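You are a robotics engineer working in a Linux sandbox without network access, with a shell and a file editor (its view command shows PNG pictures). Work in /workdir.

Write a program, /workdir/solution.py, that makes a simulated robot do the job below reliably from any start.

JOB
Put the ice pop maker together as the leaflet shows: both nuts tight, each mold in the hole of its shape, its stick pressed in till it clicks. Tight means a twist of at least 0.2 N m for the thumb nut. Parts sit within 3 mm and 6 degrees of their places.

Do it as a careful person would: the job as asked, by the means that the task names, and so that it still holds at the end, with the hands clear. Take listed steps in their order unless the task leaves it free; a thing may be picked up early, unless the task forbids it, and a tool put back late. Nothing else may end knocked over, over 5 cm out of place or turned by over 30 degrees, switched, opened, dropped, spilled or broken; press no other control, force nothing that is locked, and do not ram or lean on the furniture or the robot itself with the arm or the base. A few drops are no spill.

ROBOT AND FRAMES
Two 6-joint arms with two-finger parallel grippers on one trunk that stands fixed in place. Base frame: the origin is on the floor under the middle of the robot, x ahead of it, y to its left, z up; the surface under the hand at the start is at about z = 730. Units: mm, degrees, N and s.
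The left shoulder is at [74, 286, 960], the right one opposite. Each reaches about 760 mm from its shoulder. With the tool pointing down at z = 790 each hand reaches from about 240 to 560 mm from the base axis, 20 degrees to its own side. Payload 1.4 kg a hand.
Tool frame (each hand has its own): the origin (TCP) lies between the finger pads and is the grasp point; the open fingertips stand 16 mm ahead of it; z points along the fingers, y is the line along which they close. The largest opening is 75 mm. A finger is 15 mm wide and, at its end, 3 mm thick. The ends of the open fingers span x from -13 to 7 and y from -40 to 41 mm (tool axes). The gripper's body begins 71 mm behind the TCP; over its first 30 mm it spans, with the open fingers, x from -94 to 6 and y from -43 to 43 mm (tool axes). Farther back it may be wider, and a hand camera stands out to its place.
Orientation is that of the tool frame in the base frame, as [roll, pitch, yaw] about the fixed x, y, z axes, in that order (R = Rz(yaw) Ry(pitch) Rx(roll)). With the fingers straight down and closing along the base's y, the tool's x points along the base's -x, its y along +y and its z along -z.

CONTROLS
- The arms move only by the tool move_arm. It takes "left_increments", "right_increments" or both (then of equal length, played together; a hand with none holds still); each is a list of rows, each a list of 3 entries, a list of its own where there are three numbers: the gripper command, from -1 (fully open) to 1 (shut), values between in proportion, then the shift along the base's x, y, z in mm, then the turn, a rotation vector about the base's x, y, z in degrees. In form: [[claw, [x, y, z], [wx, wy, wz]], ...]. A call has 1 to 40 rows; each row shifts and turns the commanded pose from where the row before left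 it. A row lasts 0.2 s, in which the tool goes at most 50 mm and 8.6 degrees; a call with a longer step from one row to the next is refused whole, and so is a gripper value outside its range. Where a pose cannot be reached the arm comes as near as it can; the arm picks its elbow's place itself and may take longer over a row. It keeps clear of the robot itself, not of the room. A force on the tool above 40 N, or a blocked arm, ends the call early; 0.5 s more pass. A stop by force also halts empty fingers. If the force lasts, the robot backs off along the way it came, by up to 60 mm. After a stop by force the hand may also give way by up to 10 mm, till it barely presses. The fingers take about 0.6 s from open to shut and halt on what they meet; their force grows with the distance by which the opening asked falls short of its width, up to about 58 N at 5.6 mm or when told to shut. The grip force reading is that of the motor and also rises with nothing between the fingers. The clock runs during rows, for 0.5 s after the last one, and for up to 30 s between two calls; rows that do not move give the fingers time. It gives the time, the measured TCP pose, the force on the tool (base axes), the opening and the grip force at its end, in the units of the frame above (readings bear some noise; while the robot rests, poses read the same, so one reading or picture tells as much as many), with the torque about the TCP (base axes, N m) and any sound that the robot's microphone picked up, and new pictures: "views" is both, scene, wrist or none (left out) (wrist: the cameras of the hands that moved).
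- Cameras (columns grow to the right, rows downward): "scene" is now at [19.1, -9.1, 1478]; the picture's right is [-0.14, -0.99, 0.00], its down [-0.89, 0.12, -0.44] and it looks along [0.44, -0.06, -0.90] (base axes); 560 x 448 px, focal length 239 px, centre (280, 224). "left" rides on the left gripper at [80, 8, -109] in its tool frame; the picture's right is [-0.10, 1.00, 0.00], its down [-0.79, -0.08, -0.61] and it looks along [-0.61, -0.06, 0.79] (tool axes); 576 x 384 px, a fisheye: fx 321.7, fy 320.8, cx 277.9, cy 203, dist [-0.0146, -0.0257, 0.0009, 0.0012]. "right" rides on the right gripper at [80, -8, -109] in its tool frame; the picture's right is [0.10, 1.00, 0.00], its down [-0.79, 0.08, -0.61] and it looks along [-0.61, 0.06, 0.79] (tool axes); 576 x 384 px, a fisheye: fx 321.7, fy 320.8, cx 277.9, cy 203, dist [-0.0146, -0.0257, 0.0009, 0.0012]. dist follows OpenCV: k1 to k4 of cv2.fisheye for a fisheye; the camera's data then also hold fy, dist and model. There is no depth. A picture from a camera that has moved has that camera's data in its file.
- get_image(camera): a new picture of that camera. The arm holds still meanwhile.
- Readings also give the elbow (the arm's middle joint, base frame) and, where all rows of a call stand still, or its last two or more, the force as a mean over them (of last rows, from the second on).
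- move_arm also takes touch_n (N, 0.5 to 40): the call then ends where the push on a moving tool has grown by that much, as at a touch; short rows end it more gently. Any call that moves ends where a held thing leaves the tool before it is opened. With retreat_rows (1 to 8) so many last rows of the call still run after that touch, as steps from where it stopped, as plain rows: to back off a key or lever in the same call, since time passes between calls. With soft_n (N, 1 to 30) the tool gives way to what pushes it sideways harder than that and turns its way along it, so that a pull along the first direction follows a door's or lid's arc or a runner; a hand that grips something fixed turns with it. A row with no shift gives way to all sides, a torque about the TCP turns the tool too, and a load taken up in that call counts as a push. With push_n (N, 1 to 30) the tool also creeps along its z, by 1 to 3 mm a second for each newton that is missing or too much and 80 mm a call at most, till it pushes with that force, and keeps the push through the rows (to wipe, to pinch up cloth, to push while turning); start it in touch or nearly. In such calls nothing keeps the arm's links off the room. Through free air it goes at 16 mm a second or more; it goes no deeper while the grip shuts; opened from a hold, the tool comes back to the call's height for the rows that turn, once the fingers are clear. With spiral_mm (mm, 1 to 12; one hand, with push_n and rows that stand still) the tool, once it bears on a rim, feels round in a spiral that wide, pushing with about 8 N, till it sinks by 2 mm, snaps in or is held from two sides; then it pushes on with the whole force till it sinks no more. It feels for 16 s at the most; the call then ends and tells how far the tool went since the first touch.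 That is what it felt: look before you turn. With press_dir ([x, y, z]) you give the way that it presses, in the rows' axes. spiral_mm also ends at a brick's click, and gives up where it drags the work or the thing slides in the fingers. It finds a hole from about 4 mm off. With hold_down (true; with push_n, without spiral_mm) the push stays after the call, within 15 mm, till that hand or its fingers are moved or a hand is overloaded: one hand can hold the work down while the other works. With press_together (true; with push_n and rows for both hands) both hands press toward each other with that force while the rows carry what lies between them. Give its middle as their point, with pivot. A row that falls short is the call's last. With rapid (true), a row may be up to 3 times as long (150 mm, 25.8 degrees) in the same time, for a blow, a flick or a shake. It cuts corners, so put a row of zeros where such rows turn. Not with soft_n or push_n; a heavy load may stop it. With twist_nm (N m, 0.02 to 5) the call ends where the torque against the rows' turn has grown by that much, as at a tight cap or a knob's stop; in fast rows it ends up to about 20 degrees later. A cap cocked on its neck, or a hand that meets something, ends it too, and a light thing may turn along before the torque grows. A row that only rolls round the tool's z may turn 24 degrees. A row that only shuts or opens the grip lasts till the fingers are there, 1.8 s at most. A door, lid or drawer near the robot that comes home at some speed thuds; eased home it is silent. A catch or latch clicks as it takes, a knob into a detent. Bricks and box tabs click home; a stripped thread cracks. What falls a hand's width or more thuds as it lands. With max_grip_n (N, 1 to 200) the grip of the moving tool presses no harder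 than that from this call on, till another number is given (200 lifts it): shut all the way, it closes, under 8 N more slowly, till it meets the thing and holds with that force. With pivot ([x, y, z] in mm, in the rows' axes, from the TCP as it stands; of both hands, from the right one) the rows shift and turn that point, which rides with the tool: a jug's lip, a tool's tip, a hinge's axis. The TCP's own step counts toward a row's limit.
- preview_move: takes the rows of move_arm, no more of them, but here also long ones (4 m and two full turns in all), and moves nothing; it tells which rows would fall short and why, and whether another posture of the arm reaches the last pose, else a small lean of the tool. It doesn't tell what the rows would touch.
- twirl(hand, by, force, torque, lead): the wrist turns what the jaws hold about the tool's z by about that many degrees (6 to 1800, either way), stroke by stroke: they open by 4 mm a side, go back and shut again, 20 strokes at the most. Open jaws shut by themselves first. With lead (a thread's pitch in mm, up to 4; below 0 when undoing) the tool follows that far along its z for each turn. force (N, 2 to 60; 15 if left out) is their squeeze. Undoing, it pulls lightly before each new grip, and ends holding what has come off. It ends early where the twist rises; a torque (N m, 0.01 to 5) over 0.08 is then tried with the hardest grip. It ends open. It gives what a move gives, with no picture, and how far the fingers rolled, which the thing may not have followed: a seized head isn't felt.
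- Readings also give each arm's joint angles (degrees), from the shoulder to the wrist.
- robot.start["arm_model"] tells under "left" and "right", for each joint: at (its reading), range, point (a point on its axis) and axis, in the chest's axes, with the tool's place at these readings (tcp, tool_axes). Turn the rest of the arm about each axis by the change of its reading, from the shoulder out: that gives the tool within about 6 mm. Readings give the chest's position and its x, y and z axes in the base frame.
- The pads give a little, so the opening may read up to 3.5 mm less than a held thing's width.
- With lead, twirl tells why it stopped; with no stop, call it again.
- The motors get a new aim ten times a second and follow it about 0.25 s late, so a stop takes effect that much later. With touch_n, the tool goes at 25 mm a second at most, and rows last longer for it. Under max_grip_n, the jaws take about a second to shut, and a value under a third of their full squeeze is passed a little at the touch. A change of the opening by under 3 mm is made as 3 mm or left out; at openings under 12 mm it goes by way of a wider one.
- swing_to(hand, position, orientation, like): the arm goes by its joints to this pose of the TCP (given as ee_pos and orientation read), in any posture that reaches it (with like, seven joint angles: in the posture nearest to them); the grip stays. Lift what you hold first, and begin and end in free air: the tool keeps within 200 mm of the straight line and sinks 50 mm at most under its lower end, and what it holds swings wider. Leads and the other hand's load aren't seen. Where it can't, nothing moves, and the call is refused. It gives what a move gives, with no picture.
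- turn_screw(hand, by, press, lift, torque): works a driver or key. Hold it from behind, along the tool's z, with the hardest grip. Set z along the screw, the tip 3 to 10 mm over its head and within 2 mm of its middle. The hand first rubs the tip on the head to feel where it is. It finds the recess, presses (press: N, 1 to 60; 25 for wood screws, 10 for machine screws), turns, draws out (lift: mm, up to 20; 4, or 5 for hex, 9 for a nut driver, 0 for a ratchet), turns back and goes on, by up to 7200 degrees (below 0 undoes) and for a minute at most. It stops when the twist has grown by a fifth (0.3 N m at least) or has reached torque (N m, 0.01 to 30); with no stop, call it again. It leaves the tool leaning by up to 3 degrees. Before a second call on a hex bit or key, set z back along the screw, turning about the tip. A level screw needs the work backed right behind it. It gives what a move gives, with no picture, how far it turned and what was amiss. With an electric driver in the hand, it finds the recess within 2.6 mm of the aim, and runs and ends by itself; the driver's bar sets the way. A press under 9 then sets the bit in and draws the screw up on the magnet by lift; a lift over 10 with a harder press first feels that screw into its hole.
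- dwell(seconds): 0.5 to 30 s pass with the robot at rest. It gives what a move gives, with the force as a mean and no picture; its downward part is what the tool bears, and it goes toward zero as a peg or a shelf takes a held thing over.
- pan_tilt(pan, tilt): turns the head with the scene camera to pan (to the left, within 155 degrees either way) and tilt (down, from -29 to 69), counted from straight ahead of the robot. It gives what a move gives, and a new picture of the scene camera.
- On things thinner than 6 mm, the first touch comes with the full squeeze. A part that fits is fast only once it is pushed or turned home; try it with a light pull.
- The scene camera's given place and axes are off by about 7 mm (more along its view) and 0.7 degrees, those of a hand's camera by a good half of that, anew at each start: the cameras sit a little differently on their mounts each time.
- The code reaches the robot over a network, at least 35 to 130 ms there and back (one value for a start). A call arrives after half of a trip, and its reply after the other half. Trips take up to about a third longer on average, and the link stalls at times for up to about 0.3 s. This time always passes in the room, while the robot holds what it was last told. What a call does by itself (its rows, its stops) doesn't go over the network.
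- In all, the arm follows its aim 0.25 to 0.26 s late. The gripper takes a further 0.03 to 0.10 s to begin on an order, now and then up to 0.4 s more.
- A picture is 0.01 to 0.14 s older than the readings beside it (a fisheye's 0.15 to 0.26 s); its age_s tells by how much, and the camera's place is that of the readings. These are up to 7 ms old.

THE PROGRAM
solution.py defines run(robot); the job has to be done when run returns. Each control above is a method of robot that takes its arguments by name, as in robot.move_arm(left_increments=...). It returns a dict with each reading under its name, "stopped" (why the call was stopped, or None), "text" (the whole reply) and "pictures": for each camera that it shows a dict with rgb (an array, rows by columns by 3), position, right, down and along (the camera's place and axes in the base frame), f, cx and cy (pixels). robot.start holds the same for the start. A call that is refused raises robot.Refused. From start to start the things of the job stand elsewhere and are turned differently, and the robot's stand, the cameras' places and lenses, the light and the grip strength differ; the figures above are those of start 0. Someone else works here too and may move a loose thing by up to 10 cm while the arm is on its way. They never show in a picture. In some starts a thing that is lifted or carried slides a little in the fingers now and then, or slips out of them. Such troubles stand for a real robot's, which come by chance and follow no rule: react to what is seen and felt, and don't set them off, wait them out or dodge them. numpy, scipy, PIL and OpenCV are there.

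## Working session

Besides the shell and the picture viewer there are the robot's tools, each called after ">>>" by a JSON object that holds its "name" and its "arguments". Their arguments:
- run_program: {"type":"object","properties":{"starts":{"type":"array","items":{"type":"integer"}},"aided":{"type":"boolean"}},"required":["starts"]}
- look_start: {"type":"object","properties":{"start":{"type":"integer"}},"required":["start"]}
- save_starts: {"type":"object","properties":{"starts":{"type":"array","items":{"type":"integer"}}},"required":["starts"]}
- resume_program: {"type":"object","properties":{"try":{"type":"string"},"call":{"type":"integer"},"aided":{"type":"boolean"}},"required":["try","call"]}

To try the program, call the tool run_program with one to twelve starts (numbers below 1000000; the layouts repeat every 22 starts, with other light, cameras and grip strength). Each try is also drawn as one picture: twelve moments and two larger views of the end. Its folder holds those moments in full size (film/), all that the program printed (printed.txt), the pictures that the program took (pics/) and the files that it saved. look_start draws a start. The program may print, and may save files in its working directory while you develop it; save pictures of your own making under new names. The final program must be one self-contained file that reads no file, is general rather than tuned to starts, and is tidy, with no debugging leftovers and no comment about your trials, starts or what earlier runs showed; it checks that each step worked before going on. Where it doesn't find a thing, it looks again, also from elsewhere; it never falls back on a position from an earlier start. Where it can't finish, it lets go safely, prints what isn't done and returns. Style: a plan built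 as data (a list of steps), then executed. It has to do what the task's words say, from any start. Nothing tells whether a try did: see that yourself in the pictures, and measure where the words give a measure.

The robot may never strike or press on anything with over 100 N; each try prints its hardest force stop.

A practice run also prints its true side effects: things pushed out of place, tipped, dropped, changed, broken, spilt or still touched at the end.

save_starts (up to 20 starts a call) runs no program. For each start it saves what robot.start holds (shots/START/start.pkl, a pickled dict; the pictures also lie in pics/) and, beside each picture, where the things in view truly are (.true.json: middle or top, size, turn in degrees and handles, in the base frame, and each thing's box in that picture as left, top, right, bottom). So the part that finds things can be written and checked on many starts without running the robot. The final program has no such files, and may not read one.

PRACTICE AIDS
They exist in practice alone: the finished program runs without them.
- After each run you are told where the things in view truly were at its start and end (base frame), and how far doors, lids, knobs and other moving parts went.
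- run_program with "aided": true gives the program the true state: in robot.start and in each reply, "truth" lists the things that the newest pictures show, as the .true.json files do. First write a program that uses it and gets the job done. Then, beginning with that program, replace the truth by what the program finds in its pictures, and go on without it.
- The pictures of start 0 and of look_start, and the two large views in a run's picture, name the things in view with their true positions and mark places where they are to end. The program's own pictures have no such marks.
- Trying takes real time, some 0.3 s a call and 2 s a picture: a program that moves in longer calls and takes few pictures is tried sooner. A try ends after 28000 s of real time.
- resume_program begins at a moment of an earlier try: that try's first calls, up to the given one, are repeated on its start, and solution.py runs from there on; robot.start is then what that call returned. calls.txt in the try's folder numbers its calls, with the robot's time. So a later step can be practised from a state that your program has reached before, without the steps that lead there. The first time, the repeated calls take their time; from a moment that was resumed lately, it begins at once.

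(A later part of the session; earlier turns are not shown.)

```bash
cd /workdir; ls runs/029_start16 | head -30
```

```text
calls.txt
film
film.png
log.pkl
out.txt
pics
printed.txt
solution.py
w
```

```bash
cd /workdir; grep -v ' low \[' runs/029_start16/out.txt | cut -c1-230 | head -150
```

```text
== [0] t=0 cpu=0 survey #0
  [26] adopt -> round mold [399.4  35.3 782.9] z[0. 0. 1.] x[ 0.79 -0.61 -0.  ] sup 0.78/535
  [26] adopt -> round mold [399.6  97.  782.7] z[-0.  0.  1.] x[-0.9   0.43 -0.  ] sup 0.79/469
  [26] adopt -> square mold [489.5  96.9 782.9] z[-0. -0.  1.] x[ 1.   -0.01  0.  ] sup 0.77/541
  [26] adopt -> square mold [489.6  35.1 782.1] z[ 0.   -0.01  1.  ] x[ 1. -0. -0.] sup 0.75/544
  [26] adopt -> flat mold [578.8  35.1 783.1] z[-0. -0.  1.] x[-1. -0. -0.] sup 0.72/529
  [26] adopt -> flat mold [579.3  96.7 783. ] z[-0.  0.  1.] x[-1. -0. -0.] sup 0.73/440
  [26] adopt -> stand [ 487.  -552.1  781.5] z[-0.  0.  1.] x[ 0.  1. -0.] sup 0.71/252
  [26] adopt -> stand [ 581.9 -552.4  781.6] z[-0.01  0.    1.  ] x[ 0.  1. -0.] sup 0.74/174
  [26] adopt -> nut [ 357.3 -552.2  746.8] z[ 0.01 -0.06  1.  ] x[-0.95 -0.3  -0.01] sup 0.84/122 bore 2.2
  [26] adopt -> nut [ 416.1 -584.5  747.1] z[-0.   -0.04  1.  ] x[-0.95 -0.3  -0.01] sup 0.83/92 bore 1.9
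  [26] adopt -> round stick [ 488.2 -382.5  799.8] z[-0.02  0.    1.  ] x[0.02 1.   0.  ] sup 0.78/363
  [26] adopt -> round stick [ 412.9 -457.2  799.4] z[-0. -0.  1.] x[0.02 1.   0.  ] sup 0.77/326
  [26] adopt -> square stick [ 356.2 -390.1  760.5] z[-0.38 -0.89 -0.24] x[-0.1  -0.22  0.97] sup 0.82/449
  [26] adopt -> square stick [ 558.5 -501.2  761. ] z[ 0.75 -0.62 -0.24] x[ 0.14 -0.2   0.97] sup 0.65/124
  [26] adopt -> flat stick [ 309.6 -505.3  746.5] z[-0.1  -0.97 -0.21] x[ 0.99 -0.11  0.02] sup 0.85/509
  [26] adopt -> flat stick [ 487.9 -457.3  799.5] z[-0.01 -0.01  1.  ] x[0.   1.   0.01] sup 0.78/359
  [34] adopt -> square stick [ 558.6 -501.1  760.8] z[ 0.74 -0.63 -0.24] x[-0.2   0.14 -0.97] sup 0.62/191
== [34] t=94.8 cpu=27 draw near base #0
  [34] drag [-120.    0.    0.]
  [34] pinch base at [ 539. -168.  748.] right w21 z32 t15 c0.9 exit None
  [40] pinch -> opening 20.8
  [46] drag -> base [ 432.2 -163.5  748.1] z[ 0.01 -0.    1.  ] x[-0.07  1.    0.  ] sup 0.86/260
== [46] t=121.7 cpu=28 stand up sticks #0
== [46] t=121.7 cpu=45 place left stand #0
  [46] pinch stand at [ 487. -552.  781.] right w12 z56 t15 c0.1 exit [ 0.  0. 25.]
  [54] pinch -> opening 11.2
  [57] take -> sup 0.74/72 off plan [-3.8 -0.2  2.1 -0.5 -2.9  0. ]
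  [57] insert t12
  [67] feel_for -> -1.7 [0.2, 0.4, -0.8]
  [67] insert -> [1.9 1.3 0.3]
  [71] set_in -> [ 0.8 -0.2  0.4] sup 0.74/79
== [71] t=182.3 cpu=49 place right stand #0
  [71] pinch stand at [ 582. -553.  781.] right w12 z56 t30 c0.2 exit [ 0.  0. 35.]
  [78] pinch -> opening 11.2
  [81] take -> sup 0.71/72 off plan [-4.  -0.2  0.  -0.2 -1.3  0.2]
  [81] insert t28
  [88] insert -> [1.8 3.3 0.6]
  [92] set_in -> [ 0.7 -0.2  0.6] sup 0.75/78
== [92] t=218.2 cpu=51 place top plate #0
  [92] pinch plate at [490. 207. 762.] left w12 z16 t45 c1.9 exit [ 0.  0. 75.]
  [99] pinch -> opening 11.6
  [104] take -> sup 0.69/359 off plan [ 1.9  0.5 -2.2 -0.   0.3  0. ]
  [104] insert t45
  [115] feel_for -> -9.3 [1.0, -2.0, -0.9]
  [116] insert -> [ 1.8 -0.9  0.4]
  [120] set_in -> [ 1.5 -0.8  0.3] sup 0.81/385
== [120] t=264.9 cpu=52 screw right nut #0
  [120] pinch nut at [ 357. -551.  748.] right w25 z11 t2 c0.2 exit [ 0.  0. 25.]
  [128] pinch -> opening 25.7
  [131] take -> sup 0.63/30 off plan [-1.1  0.1 -0.3  0.  -1.6 -0. ]
  [131] insert t2
  [143] feel_for -> -3.5 [0.7, 0.7, -0.6]
  [144] insert -> [ 1.2 -1.8  0.5]
  [182] stopped: stopped in row 16 (right hand): the torque grew by the amount asked; the commanded pose is now the measured one
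  [184] tighten sweep 59
  [194] tighten -> True
== [197] t=468.0 cpu=56 screw left nut #0
  [197] pinch nut at [ 416. -584.  748.] right w25 z11 t2 c0.2 exit [ 0.  0. 25.]
  [206] pinch -> opening 25.7
  [209] take -> sup 0.59/34 off plan [ 1.3  0.8 -0.3 -1.  -0.7  0.1]
  [209] insert t1
  [221] feel_for -> -3.5 [-0.2, -0.3, -0.2]
  [222] insert -> [ 1.1 -0.5  0.5]
  [271] stopped: stopped in row 21 (right hand): the torque grew by the amount asked; the commanded pose is now the measured one
  [273] tighten sweep 58
  [284] tighten -> True
== [287] t=675.2 cpu=59 place far round mold #0
  [287] pinch round mold at [399.  35. 783.] right w40 z87 t30 c0.1 exit [ 0.  0. 25.]
  [295] pinch -> opening 38.6
  [298] take -> sup 0.57/116 off plan [-1.   0.6  0.8 -0.5 -1.   0.1]
  [298] insert t29
  [311] insert -> [0.4 1.4 0.2]
  [315] set_in -> [ 0.1 -0.1  0.1] sup 0.70/118
== [315] t=718.1 cpu=63 place far square mold #0
  [315] pinch square mold at [489.  35. 783.] right w36 z87 t30 c0.1 exit [ 0.  0. 25.]
  [323] pinch -> opening 35.3
  [326] take -> sup 0.61/146 off plan [-1.9  0.3  1.2 -0.1 -0.2  0.4]
  [326] insert t30
  [343] insert -> [0.5 1.7 0. ]
  [347] set_in -> [ 0.4 -0.4  0.6] sup 0.83/130
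== [347] t=765.0 cpu=66 place far flat mold #0
  [347] pinch flat mold at [580.  97. 783.] left w26 z87 t45 c0.1 exit [ 0.  0. 25.]
  [357] pinch -> opening 25.4
  [360] take -> sup 0.64/116 off plan [ 0.7 -1.2 -2.1  0.7  0.  -0.7]
  [360] insert t45
  [368] feel_for -> -9.9 [1.3, -1.7, 0.3]
  [378] insert -> [0.8 0.6 0.4]
  [382] set_in -> [0.5 0.  0.2] sup 0.86/116
== [382] t=823.6 cpu=68 place near round mold #0
  [382] pinch round mold at [400.  98. 783.] right w40 z87 t15 c0.3 exit [ 0.  0. 25.]
place near round mold, attempt 1: the round mold is not between the fingers
== [392] t=849.8 cpu=69 place near round mold #1
  [392] pinch round mold at [400.  97. 783.] right w40 z87 t30 c0.1 exit [ 0.  0. 25.]
place near round mold, attempt 2: the round mold is not between the fingers
== [402] t=864.9 cpu=70 place near square mold #0
  [402] pinch square mold at [490.  97. 783.] left w36 z87 t45 c0.1 exit [ 0.  0. 25.]
  [411] pinch -> opening 35.3
  [414] take -> sup 0.61/123 off plan [ 0.7  1.5 -0.8 -0.6  0.3  0.4]
  [414] insert t45
  [434] insert -> [ 0.8 -0.5  0.3]
  [438] set_in -> [ 0.4 -0.2  0.6] sup 0.82/137
== [438] t=924.3 cpu=72 place near flat mold #0
  [438] pinch flat mold at [579.  35. 783.] right w26 z87 t45 c0.3 exit [ 0.  0. 25.]
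  [449] pinch -> opening 25.1
  [452] take -> sup 0.67/126 off plan [ 2.4  1.7  1.8 -1.2  0.4  0.4]
  [452] insert t45
  [466] insert -> [0.7 0.  0.3]
  [470] set_in -> [ 0.3 -0.1  0.4] sup 0.80/118
== [470] t=979.3 cpu=73 place near round mold #2
  [470] pinch round mold at [401.  96. 783.] right w40 z87 t30 c0.3 exit [ 0.  0. 25.]
  [478] pinch -> opening 38.3
  [481] take -> sup 0.60/134 off plan [-0.3  0.7 -0.  -1.1  0.3  0. ]
  [481] insert t30
  [494] insert -> [ 1.  -0.   0.2]
  [498] set_in -> [0.6 0.3 0.5] sup 0.75/121
== [498] t=1022.5 cpu=76 plug far round stick #0
  [498] pinch round stick at [ 488. -383.  800.] right w11 z82 t15 c1.8 exit [ 0. 49. 59.]
  [504] pinch -> opening 11.2
plug far round stick, attempt 1: the square stick is not where it was
  [522] find_again square stick [ 356.3 -390.2  760.6] z[-0.38 -0.89 -0.25] x[-0.1  -0.23  0.97] sup 0.09/58
  [530] adopt -> square stick [ 358.6 -361.9  760.1] z[-0.32 -0.91 -0.24] x[-0.09 -0.23  0.97] sup 0.69/321
  [530] find_again round stick [ 412.6 -457.4  799.5] z[-0.01 -0.    1.  ] x[0.01 1.   0.  ] sup 0.13/37
  [538] adopt -> round stick [ 419.7 -424.2  799.2] z[ 0. -0.  1.] x[-0.04  1.    0.  ] sup 0.80/183
  [538] find_again flat stick [ 487.7 -457.6  799.6] z[-0.01 -0.    1.  ] x[0. 1. 0.] sup 0.02/51
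  [546] adopt -> flat stick [ 494.5 -419.   798.7] z[-0.01 -0.01  1.  ] x[-0.05  1.    0.01] sup 0.75/164
  [546] find_again square stick [ 558.7 -501.4  760.6] z[ 0.75 -0.62 -0.25] x[-0.19  0.16 -0.97] sup 0.00/84
  [554] adopt -> square stick [ 568.  -458.4  759.4] z[ 0.78 -0.57 -0.26] x[ 0.21 -0.15  0.97] sup 0.78/180
== [554] t=1141.4 cpu=95 plug far round stick #1
  [554] insert t13
  [574] feel_for -> -0.0 [1.6, 0.3, 1.7]
  [575] insert -> [3.6 3.7 0.5]
  [579] set_in -> [0.9 2.  1.2] sup 0.82/66
  [579] pressing -> right t16 w27.0
  [590] heard: snap [[2.8, 0.4, 18.7]]
  [591] drive -> round stick depth 16 force 17 clicked True
  [593] press_home -> [ 0.7 -0.7  1.3]
== [593] t=1202.9 cpu=96 plug far square stick #0
  [593] pinch square stick at [ 359. -362.  760.] right w11 z82 t14 c0.0 exit [ 0.  0. 75.]
  [600] pinch -> opening 11.2
  [605] take -> sup 0.76/117 off plan [-0.6  0.6 -1.4  0.1  0.2  0.1]
  [605] hand_over [ 372.   17. 1030.]
  [607] pinch square stick at [ 374.   16. 1030.] left w3 z40 t86 c0.4 exit None
  [613] pinch -> opening 2.0
  [617] hand_over -> sup 0.86/67 off plan [-2.9  0.4 -1.   0.3  1.4 -0.1]
  [617] hand_over [450. 116. 979.]
  [619] pinch square stick at [449. 113. 976.] right w11 z82 t89 c0.6 exit None
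  [626] pinch -> opening 11.2
  [630] hand_over -> sup 0.80/34 off plan [-0.4 -2.   0.2  1.   0.5  0.6]
  [630] insert t14
```

View /workdir/runs/029_start16/film.png

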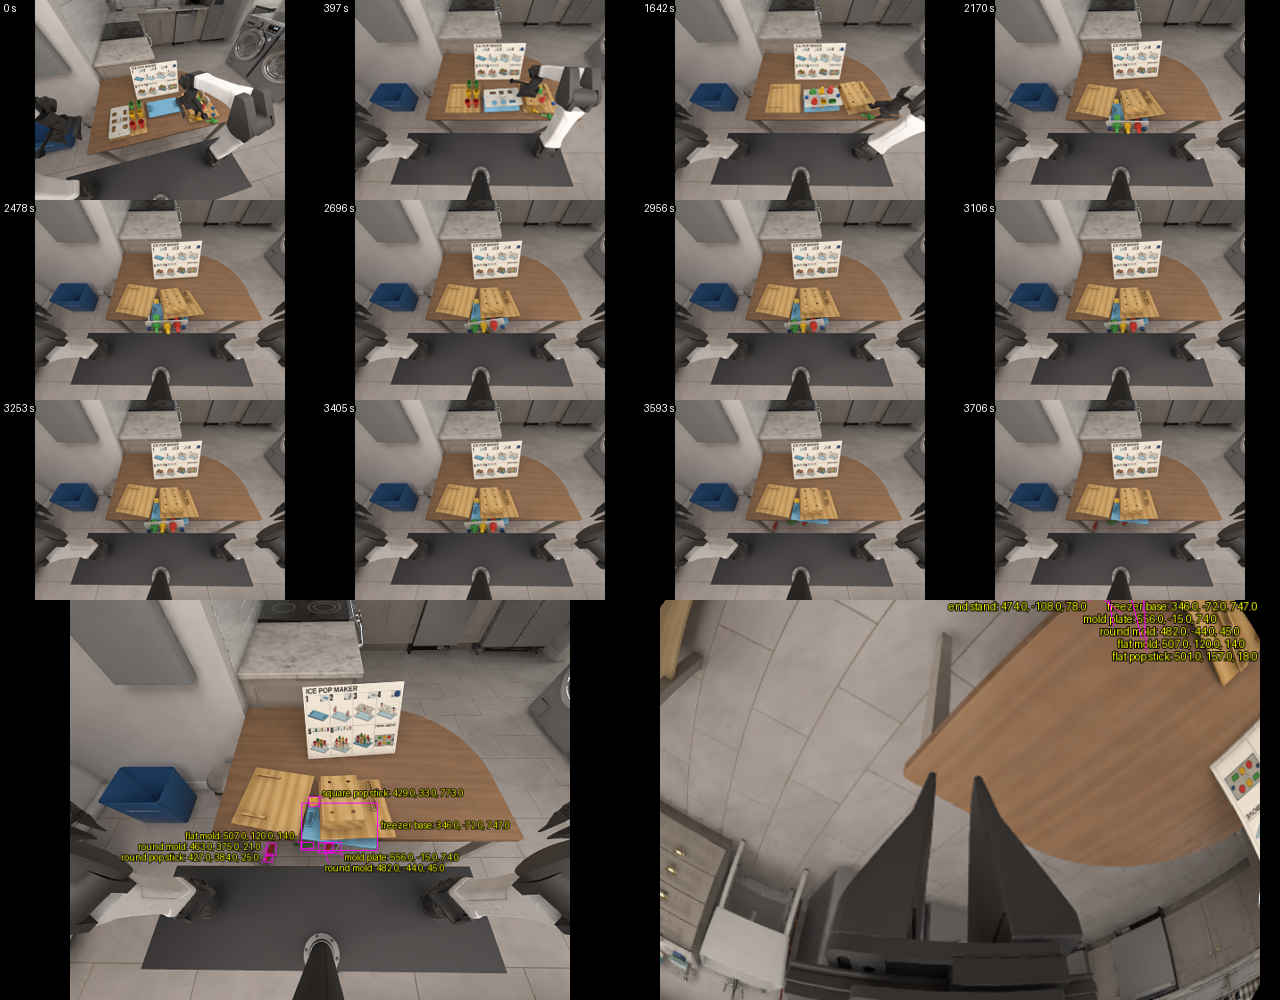

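```bash
cd /workdir; grep -v ' low \[' runs/029_start16/out.txt | cut -c1-230 | sed -n '150,290p'
```

```text
  [630] insert t14
  [660] feel_for -> -0.3 [1.0, 1.0, 0.2]
  [661] insert -> [2.8 3.5 0.9]
  [665] set_in -> [0.6 2.6 1. ] sup 0.85/57
  [665] pressing -> right t5 w27.0
  [676] heard: snap [[4.5, 1.2, 17.7]]
  [677] drive -> square stick depth 17 force 17 clicked True
  [679] press_home -> [0.7 1.1 1. ]
== [679] t=1389.1 cpu=133 plug far flat stick #0
  [679] pinch flat stick at [ 494. -420.  799.] right w11 z82 t30 c0.2 exit [ 0.  0. 70.]
  [689] pinch -> opening 11.2
  [694] take -> sup 0.77/83 off plan [ 1.   1.   0.2 -0.3 -0.5  0.3]
  [694] insert t29
  [723] drive -> flat stick depth 36 force 18 clicked False
  [742] drive -> flat stick depth 14 force 24 clicked False
  [742] insert -> [0.7 3.7 1.2]
  [746] set_in -> [0.3 4.6 2.1] sup 0.75/60
  [746] pressing -> right t12 w27.0
  [757] heard: snap [[3.8, 2.0, 27.7]]
  [758] drive -> flat stick depth 19 force 25 clicked True
  [760] press_home -> [0.5 0.5 2.5]
== [760] t=1516.9 cpu=144 plug near round stick #0
  [760] pinch round stick at [ 420. -424.  800.] right w11 z82 t15 c1.7 exit [  0. -49.  59.]
  [767] pinch -> opening 11.2
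  [785] take -> sup 0.80/90 off plan [-1.2  0.9 -2.3 -0.6 -0.8 -0.5]
  [785] insert t14
  [800] feel_for -> -1.6 [0.8, -0.2, 0.2]
  [801] insert -> [1.5 0.7 0.6]
  [805] set_in -> [1.  2.  0.2] sup 0.74/76
  [805] pressing -> right t15 w27.0
  [819] heard: snap [[-4.7, 0.1, 25.1]]
  [820] drive -> round stick depth 16 force 25 clicked True
  [822] press_home -> [0.7 0.7 0.6]
== [822] t=1606.6 cpu=150 plug near square stick #0
plug near square stick, attempt 1: no way is found to bring the square stick to its place
== [822] t=1606.6 cpu=161 plug near square stick #1
plug near square stick, attempt 2: no way is found to bring the square stick to its place
== [822] t=1606.6 cpu=173 plug near flat stick #0
  [822] pinch flat stick at [ 310. -505.  747.] right w52 z64 t3 c1.0 exit [ 0.  0. 25.]
  [830] pinch -> opening 51.2
  [833] take -> sup 0.61/142 off plan [-1.2  0.3 -0.2 -0.   0.3 -0.2]
  [833] hand_over [405.  78. 916.]
  [835] pinch flat stick at [406.  77. 915.] left w3 z40 t41 c0.4 exit None
  [843] pinch -> opening 2.0
  [847] hand_over -> sup 0.86/82 off plan [ 0.  -0.5  0.1 -0.1  0.3 -0.2]
  [847] hand_over [429.  54. 989.]
  [849] pinch flat stick at [430.  52. 986.] right w11 z82 t87 c0.8 exit None
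  [855] pinch -> opening 11.2
  [859] hand_over -> sup 0.79/52 off plan [-3.  -0.  -0.9 -0.5 -1.6 -0.6]
  [859] insert t14
  [882] drive -> flat stick depth 33 force 14 clicked False
  [892] heard: snap [[-1.0, 0.4, 9.9]]
  [893] drive -> flat stick depth 14 force 12 clicked True
  [893] insert -> [1. 1. 0.]
  [897] set_in -> [1.7 2.1 0.1] sup 0.78/63
== [897] t=1770.5 cpu=189 plug near square stick #2
  [897] nudge square stick at [ 568. -459.  761.] right w6 z115 t50 c6.5 exit [-21.  21.   0.]
plug near square stick, attempt 3: the square stick is not where it was
  [899] find_again square stick [ 567.6 -458.7  760.7] z[ 0.78 -0.57 -0.25] x[ 0.21 -0.15  0.97] sup 0.29/25
  [907] adopt -> square stick [ 569.  -485.   761.1] z[ 0.85 -0.47 -0.25] x[ 0.21 -0.13  0.97] sup 0.77/209
== [907] t=1808.4 cpu=204 plug near square stick #3
  [907] pinch square stick at [ 569. -485.  761.] right w10 z40 t83 c14.2 askew exit [  0. -35.  59.]
  [913] pinch -> opening 8.9
plug near square stick, attempt 4: the rack is not where it was
  [929] lay_aside square stick [ 570.8 -518.5  812.7] z[ 0.81 -0.47 -0.36] x[0.47 0.15 0.87] sup 0.05/36
  [929] put_down square stick [361.  88. 773.] [ 1.  -0.1 -0.2]
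  [930] heard: thud, thud, thud, thud [[-2.0, -3.3, 23.2]]
While recovering: the square stick has slipped out of the right hand
  [932] find_again rack [ 493.9 -471.1  765.7] z[-0. -0.  1.] x[0.98 0.19 0.  ] sup 0.05/189
  [933] heard: thud, thud [[0.1, -0.9, 1.9]]
While recovering: the rack is not seen
  [940] find_again rack [ 493.9 -471.1  765.7] z[-0. -0.  1.] x[0.98 0.19 0.  ] sup 0.00/1163
While recovering: the rack is not seen
  [948] find_again rack [ 493.9 -471.1  765.7] z[-0. -0.  1.] x[0.98 0.19 0.  ] sup 0.00/1111
While recovering: the rack is not seen
== [956] t=1935.1 cpu=232 plug near square stick #4
  [956] pinch square stick at [456.  62. 750.] left w10 z10 t4 c2.8 exit [ 0.  0. 59.]
plug near square stick, attempt 5: the base is not where it was
  [959] find_again rack [ 493.9 -471.1  765.7] z[-0. -0.  1.] x[0.98 0.19 0.  ] sup 0.00/0
While recovering: the rack is not seen
  [967] find_again rack [ 493.9 -471.1  765.7] z[-0. -0.  1.] x[0.98 0.19 0.  ] sup 0.00/1243
  [975] find_again base [ 433.1 -162.6  747.7] z[-0.  0.  1.] x[-0.06  1.   -0.  ] sup 0.00/0
While recovering: the base is not seen
  [983] find_again rack [ 263.  -211.2  765.7] z[-0. -0.  1.] x[0.98 0.22 0.  ] sup 0.04/178
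  [991] find_again base [ 433.1 -162.6  747.7] z[-0.  0.  1.] x[-0.06  1.   -0.  ] sup 0.00/55
While recovering: the base is not seen
  [999] find_again rack [ 371.4 -150.5  765.7] z[-0. -0.  1.] x[0.69 0.72 0.  ] sup 0.04/277
  [1007] find_again base [ 433.1 -162.7  747.7] z[-0.  0.  1.] x[-0.06  1.   -0.  ] sup 0.00/28
  [1015] find_again rack [ 355.5 -119.9  765.7] z[ 0. -0.  1.] x[0.03 1.   0.  ] sup 0.05/215
  [1023] find_again plate [323.3 -86.2 830.6] z[-0. -0.  1.] x[-0.02 -1.   -0.  ] sup 0.01/188
  [1038] find_again rack [ 450.  -184.2  765.7] z[-0. -0.  1.] x[0.57 0.82 0.  ] sup 0.06/103
  [1046] find_again round stick [ 395.4 -185.7  806.7] z[-0.02  0.01  1.  ] x[-0.02 -1.    0.01] sup 0.00/40
  [1054] find_again rack [ 395.  -157.3  765.7] z[-0. -0.  1.] x[1.   0.07 0.  ] sup 0.08/235
  [1062] find_again flat stick [ 208.4 -159.4  815.3] z[-0.12  0.01  0.99] x[0.3  0.95 0.03] sup 0.00/68
  [1093] adopt -> round stick [ 198.  -100.4  870.4] z[ 0.02 -0.03  1.  ] x[-0.46  0.89  0.04] sup 0.72/22
== [1116] t=2442.0 cpu=361 place top plate #1
place top plate, attempt 2: no plate is found
  [1116] find_again rack [ 401.7 -162.6  765.7] z[-0. -0.  1.] x[ 0.99 -0.12  0.  ] sup 0.00/0
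  [1124] find_again square stick [ 451.4 -129.9  789.5] z[ 0.25 -0.1   0.96] x[-0.39 -0.92  0.01] sup 0.00/0
  [1132] adopt -> flat stick [202.8  18.8 861.5] z[-0.89  0.19 -0.41] x[-0.16 -0.98 -0.11] sup 0.47/43
  [1132] find_again rack [ 399.5 -146.3  765.7] z[-0. -0.  1.] x[ 1. -0.  0.] sup 0.08/180
  [1140] find_again base [ 357.2 -113.7  747.4] z[-0.03 -0.    1.  ] x[0.3  0.96 0.01] sup 0.01/150
While recovering: the base is not seen
  [1148] find_again rack [ 391.  -159.4  765.7] z[-0. -0.  1.] x[0.97 0.23 0.  ] sup 0.15/272
  [1156] find_again base [ 359.  -108.1  747.5] z[-0.03 -0.    1.  ] x[0.3  0.96 0.01] sup 0.00/159
While recovering: the base is not seen
  [1164] find_again rack [ 392.  -149.3  765.7] z[-0. -0.  1.] x[1.   0.07 0.  ] sup 0.06/295
  [1172] find_again base [340.7 -70.4 747.6] z[-0.02  0.    1.  ] x[0.13 0.99 0.  ] sup 0.16/129
While recovering: the base is not seen
  [1187] find_again rack [ 427.3 -120.2  767.9] z[-0.    0.01  1.  ] x[1.   0.01 0.  ] sup 0.10/320
  [1195] find_again base [340.3 -70.5 747.7] z[-0.03 -0.01  1.  ] x[0.12 0.99 0.01] sup 0.30/144
While recovering: the base is not seen
== [1210] t=2739.9 cpu=414 place top plate #2
place top plate, attempt 3: no plate is found
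  [1210] find_again rack [ 405.2 -136.   767.9] z[-0.    0.01  1.  ] x[ 1.   -0.07  0.  ] sup 0.04/197
  [1218] find_again base [371.6 -67.5 747.6] z[-0.02 -0.01  1.  ] x[0.12 0.99 0.02] sup 0.22/92
While recovering: the base is not seen
  [1233] find_again rack [ 365.  -213.9  767.9] z[-0.    0.01  1.  ] x[ 0.97 -0.24  0.  ] sup 0.07/166
  [1241] find_again base [341.2 -71.1 747.7] z[-0.02 -0.01  1.  ] x[0.12 0.99 0.01] sup 0.23/71
While recovering: the base is not seen
  [1256] find_again rack [ 430.9 -132.7  768.9] z[-0. -0.  1.] x[0.99 0.13 0.  ] sup 0.07/302
  [1264] find_again base [340.6 -72.  747.2] z[-0.02 -0.01  1.  ] x[0.13 0.99 0.01] sup 0.00/115
While recovering: the left hand finds no free way
  [1270] find_again rack [ 365.5 -181.6  768.9] z[-0. -0.  1.] x[0.98 0.21 0.  ] sup 0.19/173
  [1278] find_again base [341.7 -72.2 747.5] z[-0.02 -0.01  1.  ] x[0.12 0.99 0.01] sup 0.04/115
While recovering: the base is not seen
== [1293] t=2998.0 cpu=461 place top plate #3
place top plate, attempt 4: no plate is found
  [1293] find_again rack [ 408.6 -157.3  768.9] z[-0.  0.  1.] x[ 0.99 -0.1   0.  ] sup 0.06/310
  [1301] find_again base [325.2 -70.2 748. ] z[-0.03 -0.01  1.  ] x[0.13 0.99 0.01] sup 0.05/189
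While recovering: the base is not seen
  [1316] find_again rack [ 407.4 -145.7  769. ] z[-0. -0.  1.] x[1.   0.01 0.  ] sup 0.09/347
  [1324] find_again base [342.1 -72.5 748.1] z[-0.03 -0.01  1.  ] x[0.13 0.99 0.01] sup 0.00/125
While recovering: the base is not seen
  [1339] find_again rack [ 403.3 -185.8  769. ] z[-0. -0.  1.] x[0.97 0.23 0.  ] sup 0.09/290
  [1347] find_again base [342.5 -73.3 748.6] z[-0.02  0.    1.  ] x[0.13 0.99 0.  ] sup 0.00/5
While recovering: the base is not seen
  [1362] find_again rack [ 398.5 -168.5  769.3] z[-0. -0.  1.] x[0.99 0.12 0.  ] sup 0.07/318
  [1370] find_again base [342.6 -73.1 747.2] z[-0.03 -0.01  1.  ] x[0.13 0.99 0.02] sup 0.08/139
While recovering: the base is not seen
== [1385] t=3294.4 cpu=507 place top plate #4
```

```bash
cd /workdir; cat src/g_rig.py src/f_space.py
```

```text
# ------------------------------------------------------------------ moving and looking

LENS = np.array([80.0, 0, -109])
SIGHT = rot(Y, -20) @ Z
PARKED = np.array([-58.0, -8, 92, 82, 90, 0])
SLIP = np.array([0.8, 0.2, 0.8, 0.6, 2.0, 0.6])
# By so many degrees a joint comes to rest short of its aim, while so much of its former lag is lost.
FRICTION, FADING = np.array([0.17, 0.35, 0.27, 0.24, 0.2, 0.16]), np.array([0.4, 0.5, 0.55, 0.2, 0.1, 0.1])
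PAD, FINGERTIP = np.array([-1.0, 0, 9]), np.array([0.6, 0, 15.5])


class Failure(Exception):
    """Something did not work out; the step that it belongs to is begun again."""


def in_sight(world, T, points, without=()):
    """Which points the camera of a hand at pose T would show."""
    x, y, z = (apply(invert(T), points) - LENS).T
    seen = (z > 0) & (-x > 0.1 * z) & (-x < 0.62 * z) & (abs(y) < 0.8 * z)
    eye = apply(T, LENS)
    for body in world.bodies:
        i = np.flatnonzero(seen & (body not in without))
        seen[i] = depth_of(body.shape, body.T, eye, unit(points[i] - eye)) > norm(points[i] - eye) - 3
    return seen


class Rig:
    """The robot, with the estimate that its readings and pictures feed."""

    def __init__(self, robot):
        self.robot, self.reply = robot, robot.start
        self.world = World(robot.start)
        self.arms = self.world.arms
        self.aims = {hand: arm.reading for hand, arm in self.arms.items()}
        self.openings = {hand: FULL_OPEN for hand in HANDS}
        self.looks = {hand: 0 for hand in HANDS}

    def call(self, name, **options):
        try:
            self.reply = getattr(self.robot, name)(**options)
        except self.robot.Refused as refusal:
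            raise Failure(f"a call was refused: {refusal}") from None
        self.world.read(self.reply)
        if any(sound in str(self.reply.get("heard")) for sound in ("snap", "click")):
            for stick, arm in itertools.product(self.world.all("stick"), self.arms.values()):
                stick.clicked |= norm(apply(stick.T, 80 * Z) - arm.T[:3, 3]) < 35
        return self.reply

    def check_loads(self):
        """Fails if the fingers that held a thing have shut on nothing."""
        for arm in self.arms.values():
            body = arm.load
            if body and arm.opening < min(arm.span / 2, 4):
                self.world.put(body, shifted(body.T, (TABLE + 20 - body.centre[2]) * Z), np.ones(6))
                body.doubted = True
                raise Failure(f"the {body.kind} has slipped out of the {arm.hand} hand")

    def row(self, hand, A, B):
        shift, rotation = gap(A, B)
        return [float(np.clip(1 - 2 * self.openings[hand] / FULL_OPEN, -1, 1)), shift.tolist(), rotation.tolist()]

    def play(self, hand, aims, **options):
        """Aims a hand's motors at some poses in turn; tells whether they went through all of them."""
        for first in range(0, len(aims), 40):
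            part = aims[first:first + 40]
            rows = [self.row(hand, A, B) for A, B in zip([self.aims[hand]] + part, part)]
            reply = self.call("move_arm", **{hand + "_increments": rows}, **options)
            through = not reply["stopped"] and not any("out of reach" in key for key in reply)
            self.aims[hand] = part[-1] if through else self.arms[hand].reading
            self.check_loads()
            if not through:
                return False
        return True

    def aim_for(self, hand, T):
        """Where to aim the motors for the tool to go from where it is to the true pose T."""
        arm = self.arms[hand]
        goal, lag = joints(hand, arm.reading_for(T))[0], joints(hand, self.aims[hand])[0] - arm.q
        moving = 1 - np.exp(-abs(goal - arm.q) / 0.3)
        return links(hand, goal + lag + moving * (FRICTION * np.sign(goal - arm.q) - FADING * lag))[0]

    def strain(self, hand):
        """How far below the tool its motors are aimed."""
        return self.arms[hand].reading[2, 3] - self.aims[hand][2, 3]

    def steer(self, hand, corners, mm, degrees, rest=1, **options):
        """Aims the motors along straight lines through some poses, by so much a row at most."""
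        corners = [self.aims[hand], *corners]
        aims = [T for A, B in zip(corners, corners[1:]) for T in between(A, B, mm, degrees)]
        return self.play(hand, aims + aims[-1:] * rest, **options)

    def follow(self, hand, poses, degrees, **options):
        """Moves the tool through true poses that lie close together."""
        return self.steer(hand, [self.aim_for(hand, T) for T in poses], 20, degrees, **options)

    def slide(self, hand, T, pace=12, rest=1):
        """Moves the tool straight to T, by at most pace mm a row."""
        return self.steer(hand, [self.aim_for(hand, T)], pace, min(pace / 2, 6), rest)

    def settle(self, hand, T, mm=0.5, degrees=0.4, tries=4):
        """Takes out what the soft joints have left of the way to T."""
        for _ in range(tries):
            shift, rotation = gap(self.arms[hand].T, T)
            if norm(shift) < mm and norm(rotation) < degrees:
                break
            self.slide(hand, T)

    def relax(self, hand):
        """Aims the motors at where the tool is, so that it presses on nothing."""
        self.steer(hand, [self.arms[hand].reading], 12, 6, 0)

    def travel(self, hand, T, alone=True):
        """Takes the tool to T by a free way, as a rule after the other arm has made room."""
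        arm = self.arms[hand]
        if alone:
            self.park(OTHER[hand])
        route = Space(self.world, hand).route(T) if arm.solve(T)[1] > 0 else None
        if route is None:
            raise Failure(f"the {hand} hand finds no free way")
        route[0], route[-1] = (joints(hand, each)[0] for each in (self.aims[hand], arm.reading_for(T)))
        aims = []
        for a, b in zip(route, route[1:]):
            count = strides(hand, a, b) + 2
            times = np.linspace(0, 1, 200)
            speeds = np.cumsum(np.minimum(np.minimum(times, 1 - times) * count / 2, 1) + 0.01)
            shares = np.interp(np.linspace(0, 1, math.ceil(count) + 1), times, speeds - speeds[0])[1:]
            aims += list(links(hand, a + (b - a) * (shares / shares[-1])[:, None])[0])
        if not self.steer(hand, aims, 49, 8.5, 0):
            raise Failure(f"the {hand} arm was stopped on its way: {self.reply['stopped']}")

    def park(self, hand):
        arm = self.arms[hand]
        if abs(arm.q - PARKED).max() > 5:
            self.travel(hand, arm.nearly(PARKED), alone=False)

    def open_to(self, hand, opening, **options):
        self.openings[hand] = min(opening, FULL_OPEN)
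        self.play(hand, [self.aims[hand]] * 2, **options)

    def snap(self, hand):
        """A picture of a hand's camera, once the arm is at rest."""
        self.play(hand, [self.aims[hand]], views="wrist")
        return self.world.picture(hand, self.reply["pictures"][hand])

    def look(self, hand):
        """Takes a picture and refines the estimate by it."""
        world, arm, pictures = self.world, self.arms[hand], [self.snap(hand)]
        self.looks[hand] += 1
        if arm.load:
            world.loosen([arm.load], SLIP, arm.T[:3, :3], apply(arm.T, PAD))
        world.fit(pictures, with_fingers=self.looks[hand] < 5)
        if arm.load and arm.load.support < 0.5:
            world.loosen([arm.load], 5 * SLIP, arm.T[:3, :3], apply(arm.T, PAD))
            world.fit(pictures, [arm.load])
        world.watch(pictures)
        return pictures

    def overview(self):
        """A picture of the head camera with both arms out of its way."""
        for hand in HANDS:
            self.park(hand)
        return self.world.picture("scene", self.call("pan_tilt", pan=0, tilt=60)["pictures"]["scene"])

    def viewpoints(self, hand, targets, near, flattest, count=140):
        """Free poses, at random, from which a hand's camera looks at one of the targets."""
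        arm, tries = self.arms[hand], 40 * count
        R = rot(Z, CHANCE.uniform(0, 360, tries)) @ rot(Y, CHANCE.uniform(0, 90, tries))
        R = R @ rot(Z, CHANCE.uniform(0, 360, tries)) @ DOWN
        sight, targets = R @ SIGHT, targets[CHANCE.integers(len(targets), size=tries)]
        poses = pose(R, targets - sight * CHANCE.uniform(near, 380, (tries, 1)) - R @ LENS)
        slope = np.arccos(-sight[:, 2]) / RAD
        poses = poses[(arm.solve(poses)[1] > 6) & (slope < flattest)][:3 * count]
        if len(poses):
            load = arm.load and (arm.load.shape, arm.load.grip)
            poses = poses[Space(self.world, hand).room(poses, load=load) > 24]
        return poses[:count]

    def scan(self, hand, points, most, earlier=(), near=220, flattest=60):
        """Takes pictures until each of the points was seen from several sides, or so many are taken."""
        arm, pictures = self.arms[hand], []
        self.park(OTHER[hand])
        poses = self.viewpoints(hand, points, near, flattest)
        if not len(poses):
            return pictures
        to_eyes = apply(poses, LENS)[:, None] - points
        worth = np.array([in_sight(self.world, T, points) for T in poses]) * np.minimum(290 / norm(to_eyes), 1) ** 2

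        def discount(T):
            to_eye = apply(T, LENS) - points
            apart = np.arccos((unit(to_eyes) * unit(to_eye)).sum(-1).clip(-1, 1)) / RAD
            worth[:] *= 1 - in_sight(self.world, T, points) * (norm(to_eye) < 420) * (1 - 0.5 * ramp(apart, 10, 45))

        for picture in earlier:
            if picture.name in HANDS:
                discount(picture.tool)
        while len(pictures) < most and worth.sum(1).max() > 0.02 * len(points):
            best = (worth.sum(1) / (1 + 0.002 * abs(arm.solve(poses)[0] - arm.q).max(1))).argmax()
            self.travel(hand, poses[best])
            pictures += self.look(hand)
            discount(poses[best])
        return pictures
# ------------------------------------------------------------------ room to move

ROOMY = 30.0


def distances(shape, points, within):
    """The least distance from a shape for each row of points."""
    return shape.distance(points.reshape(-1, 3), within).reshape(len(points), -1).min(1)


def separation(a, b, relative):
    """The distance of shape a, at each of its poses in b's frame, from shape b; ROOMY at most."""
    return np.minimum(distances(b, apply(relative, a.probes), ROOMY),
                      distances(a, apply(invert(relative), b.probes), ROOMY))


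def hand_pieces(opening):
    """The pieces of a hand: shape, pose in the tool's frame, and the extra room that each is given."""
    fingers = [(FINGERS[side], pose(at=np.multiply.outer(opening, Y) * side / 2), 0) for side in (1, -1)]
    return fingers + [(PALM, np.eye(4), 3), (CAMERA, np.eye(4), 3)]


def hand_room(poses, openings, things):
    """The room between a hand at each of some poses and some shapes, each with its pose."""
    return np.min([separation(piece, shape, invert(T) @ poses @ local) - extra
                   for piece, local, extra in hand_pieces(openings) for shape, T in things], 0)


class Space:
    """What stands in the way of one arm. The other arm counts unless it is to make way."""

    def __init__(self, world, hand, without=(), alone=False):
        self.arm, self.balls, self.floor = world.arms[hand], np.zeros((0, 3)), world.floor
        self.things = [(MAST, np.eye(4))] + [
            (body.shape, body.T) for body in world.bodies
            if body not in without and body.arm is not self.arm and not (alone and body.arm)]
        if not alone:
            other = world.arms[OTHER[hand]]
            self.add_arm(other, other.T, other.opening)

    def add_arm(self, arm, T, opening):
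        self.things += [(shape, T @ local) for shape, local, _ in hand_pieces(opening)]
        self.balls = arm.balls(arm.solve(T)[0])
        return self

    def near(self, centres, radius):
        """The things that balls of that radius may come near, each with the indices of those balls."""
        for shape, T in self.things:
            local = (centres - T[:3, 3]) @ T[:3, :3]
            which = np.flatnonzero(norm(local - local.clip(shape.low, shape.high)) < radius + ROOMY)
            if len(which):
                yield shape, T, which, local[which]

    def piece_room(self, piece, poses):
        """The room that a shape has at each of some poses."""
        room = np.minimum((poses[:, 2, :3] @ piece.probes.T).min(1) + poses[:, 2, 3] - self.floor, ROOMY)
        for shape, T, which, _ in self.near(apply(poses, piece.centre), piece.radius):
            room[which] = np.minimum(room[which], separation(piece, shape, invert(T) @ poses[which]))
        return room

    def room(self, poses, opening=None, load=None):
        """The room that the arm has with its tool at each of some poses. load is a shape and its grip."""
        arm, poses = self.arm, np.asarray(poses)
        pieces = hand_pieces(arm.opening if opening is None else opening) + ([(*load, 0)] if load else [])
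        q = arm.solve(poses)[0]
        balls, close = arm.balls(q), np.flatnonzero(poses[:, 0, 3] < 330)
        others = np.concatenate([balls[:, :UPPER_BALLS], np.tile(self.balls, (len(poses), 1, 1))], 1)
        room = np.full(len(poses), ROOMY)
        for piece, local, extra in pieces:
            own = poses @ local
            to_arms = distances(piece, apply(invert(own), others), ARM_BALL + ROOMY) - ARM_BALL
            room = np.minimum(room, np.minimum(self.piece_room(piece, own) - extra, to_arms))
            if len(close):  # The arm's controller keeps clear of the platform by the readings, not by the truth.
                own = (links(arm.hand, q)[0] @ local)[close]
                room[close] = np.minimum(room[close], separation(piece, SHAPES["platform"], own) - 2 - extra)
        moving = balls[:, 4:]
        centres, ball_room = moving.reshape(-1, 3), moving[..., 2].ravel() - self.floor
        for shape, _, which, local in self.near(centres, ARM_BALL):
            ball_room[which] = np.minimum(ball_room[which], shape.distance(local, ARM_BALL + ROOMY))
        if len(self.balls):
            ball_room = np.minimum(ball_room, cdist(centres, self.balls).min(1) - ARM_BALL)
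        return np.minimum(room, ball_room.reshape(len(poses), -1).min(1) - ARM_BALL)

    def way(self, corners, load, wanted):
        """Whether the arm is free on straight lines between joint angles; near the ends it needs less room."""
        q = np.vstack([corners[:1]] + [np.linspace(a, b, 2 + int(strides(self.arm.hand, a, b) * 2.5))[1:]
                                       for a, b in zip(corners, corners[1:])])
        poses = self.arm.nearly(q)
        room = self.room(poses, load=load)
        gone = np.r_[0, np.cumsum(norm(np.diff(poses[:, :3, 3], axis=0)))]
        needed = np.minimum(np.minimum(room[0] - 1.5 + 0.1 * gone, room[-1] - 1.5 + 0.1 * (gone[-1] - gone)), wanted)
        return (room >= needed).all()

    def route(self, T, wanted=20):
        """Joint angles through which the tool gets to T without touching anything, or None."""
        arm = self.arm
        load = arm.load and (arm.load.shape, arm.load.grip)
        goal = arm.solve(T)[0]
        if self.way(np.array([arm.q, goal]), load, wanted):
            return [arm.q, goal]
        count, routes = 150, []
        ends = np.array([arm.T, T])
        rise = CHANCE.uniform(0, 1, (count, 1)) * np.maximum(1030 - ends[:, 2, 3], 90)
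        back = CHANCE.uniform(0, 1, (count, 2, 1)) ** 2 * 120 * ends[:, :3, 2]
        vias, slack = arm.solve(pose(ends[:, :3, :3], ends[:, :3, 3] + rise[..., None] * Z - back))
        for k, (first, second) in enumerate(vias):
            if slack[k].min() > 0:
                routes.append([arm.q, first, second, goal])
            middle = (arm.q + goal) / 2 + CHANCE.normal(size=6) * (25, 25, 25, 30, 25, 15) * CHANCE.uniform(0.2, 1.2)
            if arm.solve(arm.nearly(middle))[1] > 3 and (abs(arm.solve(arm.nearly(middle))[0] - middle) < 1).all():
                routes += [[arm.q, middle, goal]] + [[arm.q, first, middle, second, goal]] * int(slack[k].min() > 0)
        routes.sort(key=lambda route: sum(strides(arm.hand, a, b) for a, b in zip(route, route[1:])))
        inner = np.vstack([route[1:-1] for route in routes])
        rooms = np.split(self.room(arm.nearly(inner), load=load), np.cumsum([len(route) - 2 for route in routes]))
        for route, room in zip(routes, rooms):
            if room.min() >= wanted and self.way(np.array(route), load, wanted):
                return route
        return self.route(T, wanted / 2) if wanted > 6 else None


def strides(hand, a, b):
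    """How many rows of a call the way between two sets of joint angles takes at an easy pace."""
    poses = links(hand, np.linspace(a, b, 5))[0]
    cosines = ((poses[1:, :3, :3] * poses[:-1, :3, :3]).sum((1, 2)) - 1) / 2
    return max(norm(np.diff(poses[:, :3, 3], axis=0)).max() / 9, np.arccos(cosines.clip(-1, 1)).max() / RAD / 1.8)
```

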